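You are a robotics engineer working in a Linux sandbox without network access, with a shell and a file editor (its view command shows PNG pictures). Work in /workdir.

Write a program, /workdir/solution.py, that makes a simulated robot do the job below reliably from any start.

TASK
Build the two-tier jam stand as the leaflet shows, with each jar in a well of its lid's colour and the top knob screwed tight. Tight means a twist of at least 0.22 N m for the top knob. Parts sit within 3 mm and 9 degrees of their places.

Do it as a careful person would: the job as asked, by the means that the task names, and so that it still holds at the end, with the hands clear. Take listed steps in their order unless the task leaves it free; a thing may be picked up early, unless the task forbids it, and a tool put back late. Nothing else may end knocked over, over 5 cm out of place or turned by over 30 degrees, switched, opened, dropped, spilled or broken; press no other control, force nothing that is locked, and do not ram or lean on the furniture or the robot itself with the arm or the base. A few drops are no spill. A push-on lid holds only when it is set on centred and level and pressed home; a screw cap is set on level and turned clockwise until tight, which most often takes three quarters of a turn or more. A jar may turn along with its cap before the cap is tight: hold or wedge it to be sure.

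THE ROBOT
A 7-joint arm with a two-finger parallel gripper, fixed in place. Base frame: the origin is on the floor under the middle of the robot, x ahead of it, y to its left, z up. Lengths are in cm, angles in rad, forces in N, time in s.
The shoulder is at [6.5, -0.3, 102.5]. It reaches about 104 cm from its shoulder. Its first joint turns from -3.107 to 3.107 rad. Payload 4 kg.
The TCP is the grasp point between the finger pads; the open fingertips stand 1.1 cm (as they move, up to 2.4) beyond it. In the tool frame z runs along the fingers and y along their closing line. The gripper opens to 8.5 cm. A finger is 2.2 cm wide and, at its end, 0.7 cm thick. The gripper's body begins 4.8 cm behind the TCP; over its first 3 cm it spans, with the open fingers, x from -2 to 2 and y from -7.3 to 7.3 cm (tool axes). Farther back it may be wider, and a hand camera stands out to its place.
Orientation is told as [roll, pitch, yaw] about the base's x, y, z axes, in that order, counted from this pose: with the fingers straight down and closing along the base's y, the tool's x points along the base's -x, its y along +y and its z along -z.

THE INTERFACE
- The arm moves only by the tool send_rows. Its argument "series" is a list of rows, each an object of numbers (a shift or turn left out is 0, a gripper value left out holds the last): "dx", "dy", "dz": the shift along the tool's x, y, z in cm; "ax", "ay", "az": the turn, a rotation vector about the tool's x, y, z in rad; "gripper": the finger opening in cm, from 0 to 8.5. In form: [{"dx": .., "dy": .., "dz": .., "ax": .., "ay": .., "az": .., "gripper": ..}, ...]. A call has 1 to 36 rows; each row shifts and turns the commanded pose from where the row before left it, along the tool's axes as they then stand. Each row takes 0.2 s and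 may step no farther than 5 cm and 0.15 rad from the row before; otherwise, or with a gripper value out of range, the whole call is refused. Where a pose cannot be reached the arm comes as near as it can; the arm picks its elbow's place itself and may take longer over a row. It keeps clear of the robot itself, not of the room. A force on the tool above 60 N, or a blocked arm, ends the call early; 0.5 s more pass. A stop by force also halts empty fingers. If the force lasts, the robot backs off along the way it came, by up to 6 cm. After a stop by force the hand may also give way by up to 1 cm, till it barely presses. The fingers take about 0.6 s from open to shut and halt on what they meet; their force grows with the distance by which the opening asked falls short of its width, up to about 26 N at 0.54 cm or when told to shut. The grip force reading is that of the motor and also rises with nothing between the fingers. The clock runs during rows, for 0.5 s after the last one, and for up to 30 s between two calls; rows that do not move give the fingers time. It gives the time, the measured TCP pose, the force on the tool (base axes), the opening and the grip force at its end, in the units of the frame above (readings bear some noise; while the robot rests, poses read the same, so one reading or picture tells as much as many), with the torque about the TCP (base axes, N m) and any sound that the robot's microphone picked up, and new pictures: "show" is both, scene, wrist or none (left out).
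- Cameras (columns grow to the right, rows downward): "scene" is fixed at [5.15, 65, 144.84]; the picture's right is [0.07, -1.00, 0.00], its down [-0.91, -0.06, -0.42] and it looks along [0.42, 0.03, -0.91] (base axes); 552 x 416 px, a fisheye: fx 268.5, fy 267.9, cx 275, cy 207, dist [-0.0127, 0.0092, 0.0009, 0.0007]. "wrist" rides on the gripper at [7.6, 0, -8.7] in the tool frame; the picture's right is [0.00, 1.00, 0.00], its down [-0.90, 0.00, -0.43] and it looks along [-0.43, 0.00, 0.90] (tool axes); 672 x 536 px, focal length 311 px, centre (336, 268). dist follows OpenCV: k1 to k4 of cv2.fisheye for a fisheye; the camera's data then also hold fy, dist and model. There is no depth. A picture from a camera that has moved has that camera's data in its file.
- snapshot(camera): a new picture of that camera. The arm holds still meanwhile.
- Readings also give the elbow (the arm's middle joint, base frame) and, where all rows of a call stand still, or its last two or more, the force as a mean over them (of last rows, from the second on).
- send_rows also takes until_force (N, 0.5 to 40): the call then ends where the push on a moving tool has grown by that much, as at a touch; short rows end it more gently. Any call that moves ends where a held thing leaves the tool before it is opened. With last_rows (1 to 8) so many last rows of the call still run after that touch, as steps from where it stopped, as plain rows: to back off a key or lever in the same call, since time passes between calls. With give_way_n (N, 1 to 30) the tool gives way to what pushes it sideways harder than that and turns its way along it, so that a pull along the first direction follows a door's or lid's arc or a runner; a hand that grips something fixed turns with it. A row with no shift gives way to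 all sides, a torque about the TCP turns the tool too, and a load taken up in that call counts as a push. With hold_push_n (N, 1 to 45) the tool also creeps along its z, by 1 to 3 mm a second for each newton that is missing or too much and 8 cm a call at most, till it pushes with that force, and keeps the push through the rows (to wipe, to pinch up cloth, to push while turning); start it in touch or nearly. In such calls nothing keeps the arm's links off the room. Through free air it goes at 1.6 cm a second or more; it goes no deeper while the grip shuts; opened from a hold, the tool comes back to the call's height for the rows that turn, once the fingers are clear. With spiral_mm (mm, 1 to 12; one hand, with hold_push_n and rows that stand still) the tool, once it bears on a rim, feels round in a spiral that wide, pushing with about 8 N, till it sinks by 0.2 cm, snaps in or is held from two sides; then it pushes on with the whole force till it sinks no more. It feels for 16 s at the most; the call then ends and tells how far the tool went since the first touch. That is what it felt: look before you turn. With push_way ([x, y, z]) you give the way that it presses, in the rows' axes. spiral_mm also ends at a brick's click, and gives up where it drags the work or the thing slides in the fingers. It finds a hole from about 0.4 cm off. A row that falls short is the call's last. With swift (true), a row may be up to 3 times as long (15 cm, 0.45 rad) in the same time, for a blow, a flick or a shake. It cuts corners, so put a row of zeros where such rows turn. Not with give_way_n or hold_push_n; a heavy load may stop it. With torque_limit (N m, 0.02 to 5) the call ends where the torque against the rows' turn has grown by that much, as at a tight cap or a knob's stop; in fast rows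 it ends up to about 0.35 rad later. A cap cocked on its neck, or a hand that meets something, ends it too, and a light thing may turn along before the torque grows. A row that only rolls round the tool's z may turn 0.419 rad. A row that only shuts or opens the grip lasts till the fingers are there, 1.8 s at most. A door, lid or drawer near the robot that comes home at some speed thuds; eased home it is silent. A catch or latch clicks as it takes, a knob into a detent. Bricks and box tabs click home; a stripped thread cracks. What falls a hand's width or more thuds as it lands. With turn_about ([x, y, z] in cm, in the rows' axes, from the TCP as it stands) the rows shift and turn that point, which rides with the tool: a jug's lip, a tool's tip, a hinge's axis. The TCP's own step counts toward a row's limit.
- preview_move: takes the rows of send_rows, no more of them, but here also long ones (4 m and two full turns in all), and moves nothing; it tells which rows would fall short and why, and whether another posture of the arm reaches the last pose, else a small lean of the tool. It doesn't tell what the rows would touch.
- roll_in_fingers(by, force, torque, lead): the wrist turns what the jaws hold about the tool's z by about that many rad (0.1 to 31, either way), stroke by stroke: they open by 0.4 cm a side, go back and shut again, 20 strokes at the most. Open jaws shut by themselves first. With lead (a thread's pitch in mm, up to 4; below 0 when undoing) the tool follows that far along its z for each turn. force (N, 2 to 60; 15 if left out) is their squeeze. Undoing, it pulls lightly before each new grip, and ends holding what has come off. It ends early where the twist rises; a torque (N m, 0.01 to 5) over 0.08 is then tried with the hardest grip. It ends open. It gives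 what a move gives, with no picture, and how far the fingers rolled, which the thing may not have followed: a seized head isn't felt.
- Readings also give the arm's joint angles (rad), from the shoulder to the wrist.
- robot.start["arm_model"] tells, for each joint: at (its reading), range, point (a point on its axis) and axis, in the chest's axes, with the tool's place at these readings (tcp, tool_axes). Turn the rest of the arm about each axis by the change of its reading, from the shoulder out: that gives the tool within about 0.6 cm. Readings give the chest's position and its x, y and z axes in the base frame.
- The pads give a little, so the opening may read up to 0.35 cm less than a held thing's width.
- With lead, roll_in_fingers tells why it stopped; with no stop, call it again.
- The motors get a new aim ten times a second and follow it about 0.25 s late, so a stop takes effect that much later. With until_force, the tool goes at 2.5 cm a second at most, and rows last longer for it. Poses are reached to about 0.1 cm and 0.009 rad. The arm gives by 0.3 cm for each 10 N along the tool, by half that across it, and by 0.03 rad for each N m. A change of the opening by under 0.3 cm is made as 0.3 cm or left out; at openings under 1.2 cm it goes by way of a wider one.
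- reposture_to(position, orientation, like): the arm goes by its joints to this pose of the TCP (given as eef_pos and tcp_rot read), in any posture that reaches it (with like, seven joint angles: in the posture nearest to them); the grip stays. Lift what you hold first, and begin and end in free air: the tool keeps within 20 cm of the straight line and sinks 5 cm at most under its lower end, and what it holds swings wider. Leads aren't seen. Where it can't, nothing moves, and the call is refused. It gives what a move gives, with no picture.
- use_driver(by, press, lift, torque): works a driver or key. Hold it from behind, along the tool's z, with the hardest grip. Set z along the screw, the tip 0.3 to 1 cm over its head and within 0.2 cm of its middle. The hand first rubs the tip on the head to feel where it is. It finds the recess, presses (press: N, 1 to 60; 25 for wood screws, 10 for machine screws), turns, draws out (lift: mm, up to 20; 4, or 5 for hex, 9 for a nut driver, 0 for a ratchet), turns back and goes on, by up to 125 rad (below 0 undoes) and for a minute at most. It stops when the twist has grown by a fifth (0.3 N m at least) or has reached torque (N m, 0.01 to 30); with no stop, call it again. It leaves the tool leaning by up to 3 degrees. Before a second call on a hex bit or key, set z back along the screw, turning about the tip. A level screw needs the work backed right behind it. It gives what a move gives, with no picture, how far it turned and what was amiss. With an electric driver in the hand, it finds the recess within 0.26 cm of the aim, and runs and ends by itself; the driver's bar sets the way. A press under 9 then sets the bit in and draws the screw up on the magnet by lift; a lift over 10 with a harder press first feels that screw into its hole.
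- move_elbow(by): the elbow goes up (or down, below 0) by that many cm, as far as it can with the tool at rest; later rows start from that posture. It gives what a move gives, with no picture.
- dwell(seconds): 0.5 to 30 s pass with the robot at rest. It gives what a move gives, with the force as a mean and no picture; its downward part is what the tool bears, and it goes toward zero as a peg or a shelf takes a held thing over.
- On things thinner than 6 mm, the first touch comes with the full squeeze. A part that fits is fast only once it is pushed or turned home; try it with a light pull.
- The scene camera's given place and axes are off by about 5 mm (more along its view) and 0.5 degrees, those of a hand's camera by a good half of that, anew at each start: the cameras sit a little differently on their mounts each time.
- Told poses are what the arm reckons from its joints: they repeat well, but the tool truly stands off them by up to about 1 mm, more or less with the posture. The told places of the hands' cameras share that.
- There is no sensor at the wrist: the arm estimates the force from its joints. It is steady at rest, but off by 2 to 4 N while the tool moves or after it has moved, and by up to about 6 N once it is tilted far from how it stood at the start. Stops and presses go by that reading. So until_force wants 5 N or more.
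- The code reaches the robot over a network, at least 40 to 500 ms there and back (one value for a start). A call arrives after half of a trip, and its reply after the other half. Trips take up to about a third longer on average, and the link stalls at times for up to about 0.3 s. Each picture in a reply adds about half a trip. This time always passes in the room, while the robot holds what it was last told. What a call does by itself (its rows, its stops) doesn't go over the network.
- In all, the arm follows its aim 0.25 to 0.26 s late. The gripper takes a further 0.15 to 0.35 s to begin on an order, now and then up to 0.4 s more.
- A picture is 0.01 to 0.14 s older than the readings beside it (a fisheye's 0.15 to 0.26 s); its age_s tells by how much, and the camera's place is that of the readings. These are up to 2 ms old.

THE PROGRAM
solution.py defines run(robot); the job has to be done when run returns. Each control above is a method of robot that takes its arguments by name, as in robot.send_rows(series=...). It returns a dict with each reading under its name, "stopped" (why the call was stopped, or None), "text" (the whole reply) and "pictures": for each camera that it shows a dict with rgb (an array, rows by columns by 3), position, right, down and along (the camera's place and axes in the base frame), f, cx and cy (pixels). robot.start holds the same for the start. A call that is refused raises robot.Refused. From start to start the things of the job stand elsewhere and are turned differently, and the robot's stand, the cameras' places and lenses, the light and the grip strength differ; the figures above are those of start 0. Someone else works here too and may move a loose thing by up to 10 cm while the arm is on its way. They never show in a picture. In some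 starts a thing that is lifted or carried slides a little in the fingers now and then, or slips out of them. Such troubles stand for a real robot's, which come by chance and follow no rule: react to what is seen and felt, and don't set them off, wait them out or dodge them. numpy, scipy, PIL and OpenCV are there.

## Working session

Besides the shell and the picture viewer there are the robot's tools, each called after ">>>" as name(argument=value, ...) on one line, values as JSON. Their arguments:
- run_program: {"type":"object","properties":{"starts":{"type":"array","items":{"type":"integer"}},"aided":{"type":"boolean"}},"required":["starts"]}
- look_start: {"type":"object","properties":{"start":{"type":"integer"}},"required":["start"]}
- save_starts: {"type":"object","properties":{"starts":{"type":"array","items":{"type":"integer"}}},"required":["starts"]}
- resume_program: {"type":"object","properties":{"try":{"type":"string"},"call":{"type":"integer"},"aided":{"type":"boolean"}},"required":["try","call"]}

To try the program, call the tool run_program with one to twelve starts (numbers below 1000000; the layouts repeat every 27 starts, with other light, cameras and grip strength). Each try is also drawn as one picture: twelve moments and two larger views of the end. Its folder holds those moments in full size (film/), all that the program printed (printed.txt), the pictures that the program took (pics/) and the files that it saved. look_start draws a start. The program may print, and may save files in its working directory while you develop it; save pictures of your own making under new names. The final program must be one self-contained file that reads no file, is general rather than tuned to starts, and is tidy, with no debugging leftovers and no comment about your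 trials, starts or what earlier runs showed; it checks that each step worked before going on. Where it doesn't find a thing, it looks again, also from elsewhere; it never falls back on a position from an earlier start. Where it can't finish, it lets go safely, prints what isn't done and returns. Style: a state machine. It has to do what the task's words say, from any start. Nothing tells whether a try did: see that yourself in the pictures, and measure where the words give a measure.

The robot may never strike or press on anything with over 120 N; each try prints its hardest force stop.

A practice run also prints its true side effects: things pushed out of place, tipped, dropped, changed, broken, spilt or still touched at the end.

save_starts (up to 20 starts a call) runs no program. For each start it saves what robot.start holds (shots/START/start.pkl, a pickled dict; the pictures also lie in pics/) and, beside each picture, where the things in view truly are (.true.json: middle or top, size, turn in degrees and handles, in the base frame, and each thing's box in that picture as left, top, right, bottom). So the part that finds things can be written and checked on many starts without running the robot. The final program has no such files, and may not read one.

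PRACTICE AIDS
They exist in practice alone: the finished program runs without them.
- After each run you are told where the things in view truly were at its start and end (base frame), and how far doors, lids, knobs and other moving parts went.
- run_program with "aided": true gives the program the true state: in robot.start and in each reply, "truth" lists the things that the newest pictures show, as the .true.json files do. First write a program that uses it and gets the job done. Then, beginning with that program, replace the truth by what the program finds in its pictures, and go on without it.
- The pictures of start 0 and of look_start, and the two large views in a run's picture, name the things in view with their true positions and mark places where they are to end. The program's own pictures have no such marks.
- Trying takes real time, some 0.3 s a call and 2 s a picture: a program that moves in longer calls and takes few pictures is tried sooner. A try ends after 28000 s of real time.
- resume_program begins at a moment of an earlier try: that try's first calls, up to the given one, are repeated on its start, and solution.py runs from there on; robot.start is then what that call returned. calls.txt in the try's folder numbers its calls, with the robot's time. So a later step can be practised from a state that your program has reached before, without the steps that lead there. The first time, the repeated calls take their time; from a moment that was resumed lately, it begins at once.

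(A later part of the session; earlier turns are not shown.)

>>> run_program(starts=[39,135,136,138,140,141,143,144,146,155,158,161])

```text
start 39: the program ran to its end; ended at 2224 s after 759 calls; force stops 0; side effects: none; picture: runs/035_start39/film.png
truly, at the start (base frame, cm): jam stand foot middle [64.8, 27.6, 84.3], turned -96.0 degrees; large tier middle [62.2, 55.5, 75.4], turned -94.0 degrees; small tier middle [62.4, -1.2, 75.4], turned -83.0 degrees; strawberry jam jar middle [35.5, -14.5, 76.1], turned 134.0 degrees; marmalade jar middle [69.9, -20.4, 76.1], turned -62.0 degrees; strawberry jam jar middle [50.7, 33.7, 76.1], turned -5.0 degrees; marmalade jar middle [50.0, 17.3, 76.1], turned -178.0 degrees; strawberry jam jar middle [66.5, 13.0, 76.1], turned -8.0 degrees; marmalade jar middle [59.4, -16.9, 76.1], turned -111.0 degrees; strawberry jam jar middle [45.2, -30.7, 76.1], turned -141.0 degrees; marmalade jar middle [38.1, 16.6, 76.1], turned 112.0 degrees; grape jelly jar middle [36.5, 7.8, 76.1], turned 161.0 degrees; grape jelly jar middle [49.8, 7.4, 76.1], turned 77.0 degrees; grape jelly jar middle [50.8, -0.9, 76.1], turned -91.0 degrees; grape jelly jar middle [44.9, -7.2, 76.1], turned -106.0 degrees; short black sleeve middle [46.3, 66.3, 75.0], turned -94.0 degrees
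truly, at the end (base frame, cm): large tier middle [59.5, 30.8, 79.4], turned -75.0 degrees; small tier middle [59.5, 30.8, 87.4], turned -73.0 degrees; strawberry jam jar middle [61.8, 22.4, 80.8], turned -179.0 degrees; marmalade jar middle [55.1, 23.3, 80.8], turned -16.0 degrees; strawberry jam jar middle [67.9, 33.1, 80.8], turned 9.0 degrees; marmalade jar middle [63.9, 38.3, 80.8], turned -166.0 degrees; strawberry jam jar middle [57.2, 39.2, 80.8], turned 3.0 degrees; marmalade jar middle [52.0, 35.2, 80.8], turned -64.0 degrees; strawberry jam jar middle [51.1, 28.6, 80.8], turned -44.0 degrees; marmalade jar middle [67.1, 26.5, 80.8], turned 122.0 degrees; grape jelly jar middle [58.1, 35.6, 88.8], turned -149.0 degrees; grape jelly jar middle [64.2, 32.2, 88.8], turned 96.0 degrees; grape jelly jar middle [60.9, 26.0, 88.8], turned -33.0 degrees; grape jelly jar middle [55.4, 30.6, 89.5], turned -59.0 degrees; green sleeve middle [59.6, 30.9, 90.5], turned 168.0 degrees; thick washer middle [59.6, 30.9, 92.6], turned -18.0 degrees
SEARCH: there is no free route
SEARCH: there is no free route
Not done: not on the stand: 1 x purple jar

start 135: the program ran to its end; ended at 1627 s after 591 calls; force stops 0; side effects: none; picture: runs/035_start135/film.png
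truly, at the start (base frame, cm): jam stand foot middle [50.6, 45.5, 84.3], turned -46.0 degrees; large tier middle [34.6, 66.5, 75.4], turned -164.0 degrees; small tier middle [72.1, 40.8, 75.4], turned 41.0 degrees; strawberry jam jar middle [60.4, 10.1, 76.1], turned 100.0 degrees; marmalade jar middle [66.9, 3.2, 76.1], turned 111.0 degrees; strawberry jam jar middle [63.7, 29.5, 76.1], turned -18.0 degrees; marmalade jar middle [54.2, 14.5, 76.1], turned -13.0 degrees; strawberry jam jar middle [64.6, 55.0, 76.1], turned 44.0 degrees; marmalade jar middle [70.6, 23.4, 76.1], turned -33.0 degrees; strawberry jam jar middle [46.7, 30.5, 76.1], turned -21.0 degrees; marmalade jar middle [76.5, 16.7, 76.1], turned 21.0 degrees; grape jelly jar middle [50.8, 22.2, 76.1], turned -25.0 degrees; grape jelly jar middle [69.9, 12.8, 76.1], turned -69.0 degrees; grape jelly jar middle [77.2, 2.8, 76.1], turned -3.0 degrees; grape jelly jar middle [82.2, 29.6, 76.1], turned 81.0 degrees; short black sleeve middle [8.5, 58.0, 75.0], turned -19.0 degrees
truly, at the end (base frame, cm): large tier middle [50.6, 45.5, 79.4], turned -136.0 degrees; small tier middle [50.6, 45.5, 87.4], turned 45.0 degrees; strawberry jam jar middle [44.4, 39.5, 80.8], turned 168.0 degrees; marmalade jar middle [50.4, 36.9, 80.8], turned 149.0 degrees; strawberry jam jar middle [56.6, 39.2, 80.8], turned 8.0 degrees; marmalade jar middle [50.7, 54.2, 80.8], turned 5.0 degrees; strawberry jam jar middle [44.6, 51.8, 80.8], turned 56.0 degrees; marmalade jar middle [59.3, 45.3, 80.8], turned 19.0 degrees; strawberry jam jar middle [56.8, 51.5, 80.8], turned -58.0 degrees; marmalade jar middle [41.9, 45.6, 80.8], turned 61.0 degrees; grape jelly jar middle [54.2, 49.0, 88.8], turned -7.0 degrees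; grape jelly jar middle [54.1, 42.0, 88.8], turned -8.0 degrees; grape jelly jar middle [47.0, 42.0, 88.8], turned 35.0 degrees; grape jelly jar middle [47.1, 49.1, 88.8], turned 64.0 degrees; green sleeve middle [50.6, 45.6, 90.5], turned -26.0 degrees; thick washer middle [50.6, 45.6, 92.6], turned -58.0 degrees
CARRY: stopped in row 14: the held thing left the tool; the commanded pose is now the measured one
The red jar has slipped out of the fingers.
CARRY: stopped in row 21: the held thing left the tool; the commanded pose is now the measured one
The top knob has slipped out of the fingers.
The stand is built, with each jar in its well and the knob tight.

start 136: the program ran to its end; ended at 1352 s after 530 calls; force stops 0; side effects: none; picture: runs/035_start136/film.png
truly, at the start (base frame, cm): jam stand foot middle [54.9, 22.3, 84.3], turned -54.0 degrees; large tier middle [35.1, 53.7, 75.4], turned 45.0 degrees; small tier middle [73.7, 14.6, 75.4], turned -44.0 degrees; strawberry jam jar middle [64.2, -22.9, 76.1], turned 88.0 degrees; marmalade jar middle [85.9, 5.5, 76.1], turned 40.0 degrees; strawberry jam jar middle [42.6, 12.6, 76.1], turned -80.0 degrees; marmalade jar middle [58.1, -12.2, 76.1], turned 130.0 degrees; strawberry jam jar middle [36.1, 22.9, 76.1], turned 140.0 degrees; marmalade jar middle [60.7, -2.4, 76.1], turned -145.0 degrees; strawberry jam jar middle [84.5, -9.4, 76.1], turned 9.0 degrees; marmalade jar middle [61.3, 7.1, 76.1], turned -132.0 degrees; grape jelly jar middle [55.3, 2.8, 76.1], turned -149.0 degrees; grape jelly jar middle [69.6, -12.7, 76.1], turned 43.0 degrees; grape jelly jar middle [40.0, 31.9, 76.1], turned -127.0 degrees; grape jelly jar middle [51.1, 38.5, 76.1], turned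 -67.0 degrees; short black sleeve middle [30.0, 19.2, 75.0], turned -62.0 degrees
truly, at the end (base frame, cm): large tier middle [54.9, 22.3, 79.4], turned -55.0 degrees; small tier middle [54.9, 22.3, 87.4], turned -54.0 degrees; strawberry jam jar middle [47.9, 17.4, 80.8], turned 102.0 degrees; marmalade jar middle [46.4, 23.7, 80.8], turned 81.0 degrees; strawberry jam jar middle [62.0, 27.3, 80.8], turned -89.0 degrees; marmalade jar middle [53.4, 13.7, 80.8], turned 159.0 degrees; strawberry jam jar middle [59.9, 15.2, 80.8], turned 116.0 degrees; marmalade jar middle [56.3, 30.9, 80.8], turned -126.0 degrees; strawberry jam jar middle [50.0, 29.4, 80.8], turned 32.0 degrees; marmalade jar middle [63.5, 20.9, 80.8], turned -120.0 degrees; grape jelly jar middle [52.0, 26.3, 88.8], turned -169.0 degrees; grape jelly jar middle [50.9, 19.4, 88.8], turned 78.0 degrees; grape jelly jar middle [57.8, 18.3, 88.8], turned -167.0 degrees; grape jelly jar middle [58.9, 25.2, 88.8], turned -112.0 degrees; green sleeve middle [55.0, 22.3, 90.5], turned -162.0 degrees; thick washer middle [55.0, 22.3, 92.6], turned -58.0 degrees
The stand is built, with each jar in its well and the knob tight.

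start 138: the program ran to its end; ended at 1603 s after 578 calls; force stops 0; side effects: none; picture: runs/035_start138/film.png
truly, at the start (base frame, cm): jam stand foot middle [49.3, 49.9, 84.3], turned -48.0 degrees; large tier middle [18.5, 71.4, 75.4], turned -40.0 degrees; small tier middle [57.6, 32.7, 75.4], turned -38.0 degrees; strawberry jam jar middle [74.1, 2.7, 76.1], turned -72.0 degrees; marmalade jar middle [77.8, 22.2, 76.1], turned 160.0 degrees; strawberry jam jar middle [31.4, 39.9, 76.1], turned -113.0 degrees; marmalade jar middle [44.9, 11.4, 76.1], turned -100.0 degrees; strawberry jam jar middle [51.2, 20.2, 76.1], turned 34.0 degrees; marmalade jar middle [37.6, 21.6, 76.1], turned -100.0 degrees; strawberry jam jar middle [65.9, -4.3, 76.1], turned 42.0 degrees; marmalade jar middle [62.0, 13.0, 76.1], turned -103.0 degrees; grape jelly jar middle [13.3, 48.8, 76.1], turned 60.0 degrees; grape jelly jar middle [57.1, 6.9, 76.1], turned -22.0 degrees; grape jelly jar middle [44.9, 24.9, 76.1], turned 78.0 degrees; grape jelly jar middle [41.5, 40.4, 76.1], turned 124.0 degrees; short black sleeve middle [23.2, 48.4, 75.0], turned -23.0 degrees
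truly, at the end (base frame, cm): large tier middle [34.3, 54.7, 79.4], turned -28.0 degrees; small tier middle [34.3, 54.7, 87.4], turned -27.0 degrees; strawberry jam jar middle [42.0, 50.6, 80.8], turned -24.0 degrees; marmalade jar middle [36.8, 46.4, 80.8], turned -160.0 degrees; strawberry jam jar middle [38.5, 62.3, 80.8], turned -120.0 degrees; marmalade jar middle [42.6, 57.1, 80.8], turned -44.0 degrees; strawberry jam jar middle [26.6, 58.7, 80.8], turned 80.0 degrees; marmalade jar middle [31.7, 63.0, 80.8], turned -80.0 degrees; strawberry jam jar middle [30.2, 47.1, 80.8], turned 79.0 degrees; marmalade jar middle [26.1, 52.1, 80.8], turned -48.0 degrees; grape jelly jar middle [38.7, 52.4, 88.8], turned 5.0 degrees; grape jelly jar middle [32.1, 50.3, 88.8], turned 32.0 degrees; grape jelly jar middle [29.9, 56.9, 88.8], turned 143.0 degrees; grape jelly jar middle [36.7, 59.2, 88.8], turned 108.0 degrees; green sleeve middle [34.3, 54.7, 90.5], turned -2.0 degrees; thick washer middle [34.3, 54.8, 92.6], turned 157.0 degrees
The stand is built, with each jar in its well and the knob tight.

start 140: the program ran to its end; ended at 1852 s after 683 calls; force stops 0; side effects: none; picture: runs/035_start140/film.png
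truly, at the start (base frame, cm): jam stand foot middle [51.0, 30.5, 84.3], turned -54.0 degrees; large tier middle [38.9, 54.7, 75.4], turned -45.0 degrees; small tier middle [81.8, 16.0, 75.4], turned -46.0 degrees; strawberry jam jar middle [65.3, -8.1, 76.1], turned -60.0 degrees; marmalade jar middle [59.9, -13.9, 76.1], turned 147.0 degrees; strawberry jam jar middle [74.4, -1.3, 76.1], turned 30.0 degrees; marmalade jar middle [45.0, 8.4, 76.1], turned 124.0 degrees; strawberry jam jar middle [30.5, 20.5, 76.1], turned -103.0 degrees; marmalade jar middle [54.6, 12.3, 76.1], turned 64.0 degrees; strawberry jam jar middle [49.1, 0.0, 76.1], turned 31.0 degrees; marmalade jar middle [74.2, 26.5, 76.1], turned 26.0 degrees; grape jelly jar middle [59.6, 19.9, 76.1], turned 89.0 degrees; grape jelly jar middle [85.1, 1.3, 76.1], turned -75.0 degrees; grape jelly jar middle [69.9, -19.8, 76.1], turned 39.0 degrees; grape jelly jar middle [63.8, 37.1, 76.1], turned 104.0 degrees; short black sleeve middle [20.8, 44.4, 75.0], turned 120.0 degrees
truly, at the end (base frame, cm): large tier middle [51.0, 30.5, 79.4], turned -144.0 degrees; small tier middle [51.0, 30.5, 87.4], turned -51.0 degrees; strawberry jam jar middle [44.0, 25.4, 80.8], turned 6.0 degrees; marmalade jar middle [42.5, 31.9, 80.8], turned -150.0 degrees; strawberry jam jar middle [45.9, 37.6, 80.8], turned 61.0 degrees; marmalade jar middle [52.3, 39.2, 80.8], turned 168.0 degrees; strawberry jam jar middle [58.0, 35.7, 80.8], turned -112.0 degrees; marmalade jar middle [59.6, 29.2, 80.8], turned 105.0 degrees; strawberry jam jar middle [56.1, 23.5, 80.8], turned 70.0 degrees; marmalade jar middle [49.6, 22.0, 80.8], turned 39.0 degrees; grape jelly jar middle [54.2, 26.7, 88.8], turned 66.0 degrees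; grape jelly jar middle [47.9, 34.4, 88.8], turned -64.0 degrees; grape jelly jar middle [47.1, 27.4, 88.8], turned 89.0 degrees; grape jelly jar middle [54.9, 33.7, 88.8], turned 106.0 degrees; green sleeve middle [50.9, 30.5, 90.5], turned 49.0 degrees; thick washer middle [50.9, 30.5, 92.6], turned -32.0 degrees
CARRY: stopped in row 4: the held thing left the tool; the commanded pose is now the measured one
The large tier has slipped out of the fingers.
CARRY: stopped in row 7: the held thing left the tool; the commanded pose is now the measured one
The orange jar has slipped out of the fingers.
CARRY: stopped in row 26: the held thing left the tool; the commanded pose is now the measured one
The red jar has slipped out of the fingers.
The stand is built, with each jar in its well and the knob tight.

start 141: the program ran to its end; ended at 1703 s after 609 calls; force stops 0; side effects: none; picture: runs/035_start141/film.png
truly, at the start (base frame, cm): jam stand foot middle [52.7, 31.6, 84.3], turned -47.0 degrees; large tier middle [39.9, 55.6, 75.4], turned -141.0 degrees; small tier middle [75.6, 22.9, 75.4], turned -51.0 degrees; strawberry jam jar middle [67.7, -10.2, 76.1], turned -53.0 degrees; marmalade jar middle [70.3, 7.2, 76.1], turned 68.0 degrees; strawberry jam jar middle [59.5, 20.1, 76.1], turned -119.0 degrees; marmalade jar middle [79.2, 1.6, 76.1], turned 122.0 degrees; strawberry jam jar middle [38.8, 25.2, 76.1], turned -132.0 degrees; marmalade jar middle [65.7, 13.6, 76.1], turned -4.0 degrees; strawberry jam jar middle [94.4, 0.8, 76.1], turned -80.0 degrees; marmalade jar middle [60.5, 5.5, 76.1], turned -120.0 degrees; grape jelly jar middle [51.9, 16.2, 76.1], turned 29.0 degrees; grape jelly jar middle [65.6, -0.9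, 76.1], turned 121.0 degrees; grape jelly jar middle [57.3, 45.4, 76.1], turned -106.0 degrees; grape jelly jar middle [87.5, 10.2, 76.1], turned -149.0 degrees; short black sleeve middle [61.9, 41.2, 75.0], turned -111.0 degrees
truly, at the end (base frame, cm): large tier middle [52.7, 31.7, 79.4], turned 133.0 degrees; small tier middle [52.7, 31.6, 87.4], turned -46.0 degrees; strawberry jam jar middle [46.7, 37.9, 80.8], turned 6.0 degrees; marmalade jar middle [52.5, 23.0, 80.8], turned 86.0 degrees; strawberry jam jar middle [58.6, 25.3, 80.8], turned -99.0 degrees; marmalade jar middle [44.1, 31.9, 80.8], turned 161.0 degrees; strawberry jam jar middle [59.0, 37.7, 80.8], turned -134.0 degrees; marmalade jar middle [61.4, 31.3, 80.8], turned 27.0 degrees; strawberry jam jar middle [46.4, 25.7, 80.8], turned -139.0 degrees; marmalade jar middle [53.1, 40.4, 80.8], turned -102.0 degrees; grape jelly jar middle [56.4, 35.0, 88.8], turned 15.0 degrees; grape jelly jar middle [49.2, 35.3, 88.8], turned 130.0 degrees; grape jelly jar middle [56.1, 28.0, 88.8], turned -135.0 degrees; grape jelly jar middle [49.1, 28.1, 88.8], turned -123.0 degrees; green sleeve middle [52.7, 31.7, 90.5], turned -132.0 degrees; thick washer middle [52.8, 31.7, 92.6], turned -106.0 degrees
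CARRY: stopped in row 11: the held thing left the tool; the commanded pose is now the measured one
The black sleeve has slipped out of the fingers.
The stand is built, with each jar in its well and the knob tight.

start 143: the program ran to its end; ended at 1611 s after 575 calls; force stops 0; side effects: none; picture: runs/035_start143/film.png
truly, at the start (base frame, cm): jam stand foot middle [52.6, 43.7, 84.3], turned -39.0 degrees; large tier middle [30.7, 64.9, 75.4], turned 44.0 degrees; small tier middle [73.5, 25.4, 75.4], turned -30.0 degrees; strawberry jam jar middle [46.2, 14.2, 76.1], turned 138.0 degrees; marmalade jar middle [58.4, 17.2, 76.1], turned -69.0 degrees; strawberry jam jar middle [87.8, 13.4, 76.1], turned -147.0 degrees; marmalade jar middle [52.5, 7.6, 76.1], turned 167.0 degrees; strawberry jam jar middle [38.5, 22.4, 76.1], turned 169.0 degrees; marmalade jar middle [76.1, -11.6, 76.1], turned 109.0 degrees; strawberry jam jar middle [69.8, 0.5, 76.1], turned 176.0 degrees; marmalade jar middle [61.8, 9.3, 76.1], turned -74.0 degrees; grape jelly jar middle [54.0, 26.0, 76.1], turned 113.0 degrees; grape jelly jar middle [79.7, -3.7, 76.1], turned -58.0 degrees; grape jelly jar middle [43.0, 36.0, 76.1], turned 173.0 degrees; grape jelly jar middle [85.8, 4.4, 76.1], turned 164.0 degrees; short black sleeve middle [28.2, 40.4, 75.0], turned -127.0 degrees
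truly, at the end (base frame, cm): large tier middle [48.2, 40.8, 79.4], turned 59.0 degrees; small tier middle [48.1, 40.9, 87.4], turned -31.0 degrees; strawberry jam jar middle [55.5, 36.3, 80.8], turned 169.0 degrees; marmalade jar middle [56.6, 42.9, 80.8], turned -33.0 degrees; strawberry jam jar middle [43.7, 33.4, 80.8], turned -147.0 degrees; marmalade jar middle [46.1, 49.3, 80.8], turned -167.0 degrees; strawberry jam jar middle [52.7, 48.3, 80.8], turned 166.0 degrees; marmalade jar middle [39.8, 38.8, 80.8], turned -163.0 degrees; strawberry jam jar middle [40.8, 45.4, 80.8], turned -133.0 degrees; marmalade jar middle [50.2, 32.4, 80.8], turned -47.0 degrees; grape jelly jar middle [50.7, 45.1, 88.8], turned -171.0 degrees; grape jelly jar middle [45.6, 36.6, 88.8], turned -13.0 degrees; grape jelly jar middle [52.3, 38.3, 88.8], turned 152.0 degrees; grape jelly jar middle [43.9, 43.5, 88.8], turned -166.0 degrees; green sleeve middle [48.2, 40.9, 90.5], turned -143.0 degrees; thick washer middle [48.2, 40.8, 92.6], turned 175.0 degrees
The stand is built, with each jar in its well and the knob tight.

start 144: the program ran to its end; ended at 1416 s after 555 calls; force stops 0; side effects: none; picture: runs/035_start144/film.png
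truly, at the start (base frame, cm): jam stand foot middle [40.0, 43.2, 84.3], turned 149.0 degrees; large tier middle [23.1, 64.7, 75.4], turned -81.0 degrees; small tier middle [78.2, 36.3, 75.4], turned 66.0 degrees; strawberry jam jar middle [62.2, 26.1, 76.1], turned -131.0 degrees; marmalade jar middle [58.1, 9.4, 76.1], turned -2.0 degrees; strawberry jam jar middle [55.8, 51.4, 76.1], turned 138.0 degrees; marmalade jar middle [46.5, 9.9, 76.1], turned -89.0 degrees; strawberry jam jar middle [69.3, 2.3, 76.1], turned -172.0 degrees; marmalade jar middle [57.5, 34.5, 76.1], turned 33.0 degrees; strawberry jam jar middle [70.6, 12.2, 76.1], turned -127.0 degrees; marmalade jar middle [63.8, 15.3, 76.1], turned 140.0 degrees; grape jelly jar middle [49.7, 17.4, 76.1], turned 6.0 degrees; grape jelly jar middle [36.5, 27.6, 76.1], turned -124.0 degrees; grape jelly jar middle [61.5, 45.4, 76.1], turned -90.0 degrees; grape jelly jar middle [44.4, 26.7, 76.1], turned 133.0 degrees; long brass sleeve middle [52.2, 58.4, 76.6], turned -78.0 degrees
truly, at the end (base frame, cm): jam stand foot middle [40.0, 43.2, 84.3], turned 149.0 degrees; large tier middle [40.1, 43.2, 79.4], turned -31.0 degrees; small tier middle [40.1, 43.2, 87.4], turned 59.0 degrees; strawberry jam jar middle [47.4, 38.7, 80.8], turned -95.0 degrees; marmalade jar middle [31.6, 41.2, 80.8], turned 45.0 degrees; strawberry jam jar middle [44.6, 50.7, 80.8], turned 157.0 degrees; strawberry jam jar middle [35.5, 35.8, 80.8], turned -154.0 degrees; marmalade jar middle [48.4, 45.2, 80.8], turned 17.0 degrees; strawberry jam jar middle [32.7, 47.8, 80.8], turned -77.0 degrees; marmalade jar middle [42.1, 34.8, 80.8], turned 169.0 degrees; grape jelly jar middle [37.5, 38.9, 88.8], turned 37.0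 degrees; grape jelly jar middle [42.6, 47.5, 88.8], turned -129.0 degrees; grape jelly jar middle [35.8, 45.9, 88.8], turned -105.0 degrees; grape jelly jar middle [44.4, 40.7, 88.8], turned -166.0 degrees; green sleeve middle [40.1, 43.2, 90.5], turned -48.0 degrees; thick washer middle [40.1, 43.3, 92.6], turned -14.0 degrees
CARRY: stopped in row 17: the held thing left the tool; the commanded pose is now the measured one
The black sleeve has slipped out of the fingers.
The stand is built, with each jar in its well and the knob tight.

start 146: the program ran to its end; ended at 2033 s after 844 calls; force stops 0; side effects: none; picture: runs/035_start146/film.png
truly, at the start (base frame, cm): jam stand foot middle [51.2, 56.3, 84.3], turned 62.0 degrees; large tier middle [25.8, 72.2, 75.4], turned -50.0 degrees; small tier middle [73.9, 48.7, 75.4], turned -64.0 degrees; strawberry jam jar middle [64.5, 13.1, 76.1], turned 104.0 degrees; marmalade jar middle [70.7, 31.1, 76.1], turned -48.0 degrees; strawberry jam jar middle [23.9, 50.6, 76.1], turned -123.0 degrees; marmalade jar middle [70.7, 7.3, 76.1], turned 9.0 degrees; strawberry jam jar middle [57.0, 33.3, 76.1], turned 133.0 degrees; marmalade jar middle [63.6, 25.4, 76.1], turned -175.0 degrees; strawberry jam jar middle [53.5, 19.7, 76.1], turned 175.0 degrees; marmalade jar middle [39.9, 33.3, 76.1], turned 136.0 degrees; grape jelly jar middle [32.3, 40.4, 76.1], turned -140.0 degrees; grape jelly jar middle [54.8, 41.9, 76.1], turned 139.0 degrees; grape jelly jar middle [46.8, 29.4, 76.1], turned 169.0 degrees; grape jelly jar middle [82.0, 33.9, 76.1], turned -78.0 degrees; short black sleeve middle [32.3, 51.4, 75.0], turned 154.0 degrees
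truly, at the end (base frame, cm): large tier middle [42.7, 51.0, 79.4], turned -35.0 degrees; small tier middle [42.7, 50.9, 87.4], turned -36.0 degrees; strawberry jam jar middle [35.5, 55.9, 80.8], turned 155.0 degrees; marmalade jar middle [51.2, 52.5, 80.8], turned 7.0 degrees; strawberry jam jar middle [47.7, 58.1, 80.8], turned -125.0 degrees; marmalade jar middle [34.2, 49.4, 80.8], turned 64.0 degrees; strawberry jam jar middle [49.8, 46.1, 80.8], turned 129.0 degrees; marmalade jar middle [44.2, 42.5, 80.8], turned -150.0 degrees; strawberry jam jar middle [37.8, 43.8, 80.8], turned -123.0 degrees; marmalade jar middle [41.1, 59.5, 80.8], turned 120.0 degrees; grape jelly jar middle [38.6, 53.8, 88.8], turned -169.0 degrees; grape jelly jar middle [45.5, 55.0, 88.8], turned 77.0 degrees; grape jelly jar middle [46.7, 48.0, 88.8], turned 152.0 degrees; grape jelly jar middle [39.7, 46.8, 88.8], turned -48.0 degrees; green sleeve middle [42.7, 50.9, 90.5], turned 72.0 degrees; thick washer middle [42.7, 51.0, 92.6], turned 92.0 degrees
The stand is built, with each jar in its well and the knob tight.

start 155: the program ran to its end; ended at 1527 s after 578 calls; force stops 0; side effects: none; picture: runs/035_start155/film.png
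truly, at the start (base frame, cm): jam stand foot middle [43.7, 38.3, 84.3], turned -46.0 degrees; large tier middle [22.4, 57.0, 75.4], turned -51.0 degrees; small tier middle [63.9, 30.3, 75.4], turned -47.0 degrees; strawberry jam jar middle [64.1, -7.4, 76.1], turned 150.0 degrees; marmalade jar middle [73.2, 19.9, 76.1], turned 152.0 degrees; strawberry jam jar middle [40.6, 22.7, 76.1], turned 150.0 degrees; marmalade jar middle [46.9, 15.8, 76.1], turned -14.0 degrees; strawberry jam jar middle [54.3, 44.5, 76.1], turned -3.0 degrees; marmalade jar middle [54.9, 1.0, 76.1], turned -126.0 degrees; strawberry jam jar middle [51.3, 22.6, 76.1], turned 54.0 degrees; marmalade jar middle [68.3, 6.3, 76.1], turned -157.0 degrees; grape jelly jar middle [32.7, 24.1, 76.1], turned -44.0 degrees; grape jelly jar middle [77.1, 7.9, 76.1], turned 22.0 degrees; grape jelly jar middle [46.0, 58.3, 76.1], turned 59.0 degrees; grape jelly jar middle [60.2, 9.2, 76.1], turned -90.0 degrees; short black sleeve middle [0.7, 55.1, 75.0], turned 89.0 degrees
truly, at the end (base frame, cm): large tier middle [43.8, 38.3, 79.4], turned -138.0 degrees; small tier middle [43.7, 38.3, 87.4], turned -45.0 degrees; strawberry jam jar middle [37.3, 32.5, 80.8], turned -128.0 degrees; marmalade jar middle [52.4, 37.9, 80.8], turned -171.0 degrees; strawberry jam jar middle [50.1, 44.2, 80.8], turned 143.0 degrees; marmalade jar middle [44.1, 47.1, 80.8], turned 1.0 degrees; strawberry jam jar middle [49.6, 31.9, 80.8], turned -12.0 degrees; marmalade jar middle [35.0, 38.8, 80.8], turned -74.0 degrees; strawberry jam jar middle [37.9, 44.8, 80.8], turned 51.0 degrees; marmalade jar middle [43.4, 29.7, 80.8], turned -123.0 degrees; grape jelly jar middle [47.3, 41.7, 88.8], turned 4.0 degrees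; grape jelly jar middle [40.2, 34.8, 88.8], turned 61.0 degrees; grape jelly jar middle [47.3, 34.8, 88.8], turned 74.0 degrees; grape jelly jar middle [40.2, 41.8, 88.8], turned -19.0 degrees; green sleeve middle [43.8, 38.3, 90.5], turned 174.0 degrees; thick washer middle [43.8, 38.3, 92.6], turned 170.0 degrees
The stand is built, with each jar in its well and the knob tight.

start 158: the program ran to its end; ended at 1483 s after 595 calls; force stops 0; side effects: none; picture: runs/035_start158/film.png
truly, at the start (base frame, cm): jam stand foot middle [46.5, 36.7, 84.3], turned -45.0 degrees; large tier middle [25.3, 63.3, 75.4], turned 123.0 degrees; small tier middle [81.9, 28.5, 75.4], turned -52.0 degrees; strawberry jam jar middle [84.6, 9.8, 76.1], turned 80.0 degrees; marmalade jar middle [58.3, 30.6, 76.1], turned 45.0 degrees; strawberry jam jar middle [63.7, 9.6, 76.1], turned 102.0 degrees; marmalade jar middle [37.9, 27.7, 76.1], turned 81.0 degrees; strawberry jam jar middle [29.8, 21.1, 76.1], turned -35.0 degrees; marmalade jar middle [56.7, 43.4, 76.1], turned -58.0 degrees; strawberry jam jar middle [53.2, 11.1, 76.1], turned -38.0 degrees; marmalade jar middle [71.8, 15.2, 76.1], turned 120.0 degrees; grape jelly jar middle [40.4, 47.9, 76.1], turned -51.0 degrees; grape jelly jar middle [71.7, -7.1, 76.1], turned 49.0 degrees; grape jelly jar middle [47.9, 17.6, 76.1], turned -61.0 degrees; grape jelly jar middle [61.4, 23.8, 76.1], turned -55.0 degrees; short black sleeve middle [31.8, 44.3, 75.0], turned 29.0 degrees
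truly, at the end (base frame, cm): large tier middle [46.5, 36.8, 79.4], turned 134.0 degrees; small tier middle [46.5, 36.8, 87.4], turned 44.0 degrees; strawberry jam jar middle [40.3, 30.8, 80.8], turned 147.0 degrees; marmalade jar middle [55.2, 36.6, 80.8], turned 93.0 degrees; strawberry jam jar middle [40.5, 43.1, 80.8], turned 112.0 degrees; marmalade jar middle [37.9, 37.0, 80.8], turned 89.0 degrees; strawberry jam jar middle [52.8, 42.8, 80.8], turned -22.0 degrees; marmalade jar middle [46.7, 45.4, 80.8], turned -67.0 degrees; strawberry jam jar middle [52.5, 30.5, 80.8], turned 12.0 degrees; marmalade jar middle [46.3, 28.1, 80.8], turned 138.0 degrees; grape jelly jar middle [50.0, 40.2, 88.8], turned -78.0 degrees; grape jelly jar middle [43.0, 33.3, 88.8], turned 97.0 degrees; grape jelly jar middle [49.9, 33.3, 88.8], turned -78.0 degrees; grape jelly jar middle [43.1, 40.4, 88.8], turned -61.0 degrees; green sleeve middle [46.5, 36.8, 90.5], turned 133.0 degrees; thick washer middle [46.5, 36.8, 92.6], turned 77.0 degrees
The stand is built, with each jar in its well and the knob tight.

start 161: the program ran to its end; ended at 1474 s after 556 calls; force stops 0; side effects: none; picture: runs/035_start161/film.png
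truly, at the start (base frame, cm): jam stand foot middle [50.4, 48.3, 84.3], turned -96.0 degrees; large tier middle [23.4, 63.9, 75.4], turned -40.0 degrees; small tier middle [82.8, 31.4, 75.4], turned 157.0 degrees; strawberry jam jar middle [68.3, 5.3, 76.1], turned 159.0 degrees; marmalade jar middle [60.9, 35.1, 76.1], turned 28.0 degrees; strawberry jam jar middle [33.2, 27.4, 76.1], turned 132.0 degrees; marmalade jar middle [60.9, 9.7, 76.1], turned 39.0 degrees; strawberry jam jar middle [58.5, 27.0, 76.1], turned 37.0 degrees; marmalade jar middle [53.0, 20.1, 76.1], turned 53.0 degrees; strawberry jam jar middle [82.0, 13.2, 76.1], turned 37.0 degrees; marmalade jar middle [66.9, 17.2, 76.1], turned -157.0 degrees; grape jelly jar middle [45.9, 15.1, 76.1], turned -144.0 degrees; grape jelly jar middle [75.3, 2.4, 76.1], turned 109.0 degrees; grape jelly jar middle [46.9, 26.1, 76.1], turned 151.0 degrees; grape jelly jar middle [69.7, 38.0, 76.1], turned -159.0 degrees; short black sleeve middle [15.1, 42.2, 75.0], turned -163.0 degrees
truly, at the end (base frame, cm): large tier middle [47.5, 45.5, 79.4], turned -88.0 degrees; small tier middle [47.4, 45.5, 87.4], turned -177.0 degrees; strawberry jam jar middle [38.8, 45.2, 80.8], turned -154.0 degrees; marmalade jar middle [53.3, 52.0, 80.8], turned 58.0 degrees; strawberry jam jar middle [47.1, 54.2, 80.8], turned 139.0 degrees; marmalade jar middle [41.6, 39.2, 80.8], turned 47.0 degrees; strawberry jam jar middle [56.1, 45.9, 80.8], turned 80.0 degrees; marmalade jar middle [41.0, 51.4, 80.8], turned 69.0 degrees; strawberry jam jar middle [47.8, 36.9, 80.8], turned 69.0 degrees; marmalade jar middle [53.9, 39.6, 80.8], turned -103.0 degrees; grape jelly jar middle [47.6, 40.5, 88.8], turned -105.0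 degrees; grape jelly jar middle [42.5, 45.3, 88.8], turned 142.0 degrees; grape jelly jar middle [52.4, 45.8, 88.8], turned 146.0 degrees; grape jelly jar middle [47.1, 50.4, 88.8], turned -139.0 degrees; green sleeve middle [47.5, 45.6, 90.5], turned -35.0 degrees; thick washer middle [47.5, 45.6, 92.6], turned -13.0 degrees
The stand is built, with each jar in its well and the knob tight.
```

```bash
cd /workdir && md5sum solution.py keep/solution_v23.py && ls runs | tail -30 && ls runs/035_start39 && cat runs/035_start39/printed.txt && wc -l runs/035_start39/calls.txt && ls runs/035_start39/pics | wc -l && wc -l src/*.py solution.py
```

```text
35b095d09f3dd62c03a2aff7cdcd0311  solution.py
35b095d09f3dd62c03a2aff7cdcd0311  keep/solution_v23.py
032_start63
032_start76
033_start39
033_start66
033_start76
033_start93
034_start110
034_start112
034_start115
034_start122
034_start123
034_start124
034_start125
034_start126
034_start127
034_start129
034_start132
034_start133
035_start135
035_start136
035_start138
035_start140
035_start141
035_start143
035_start144
035_start146
035_start155
035_start158
035_start161
035_start39
calls.txt
film
film.png
pics
printed.txt
solution.py
SEARCH: there is no free route
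SEARCH: there is no free route
Not done: not on the stand: 1 x purple jar
758 runs/035_start39/calls.txt
406
   180 src/a_base.py
   248 src/b_parts.py
   480 src/c_vision.py
   307 src/d_world.py
   600 src/e_planner.py
   100 src/f_arm.py
   491 src/g_task.py
  2406 solution.py
  4812 total
```

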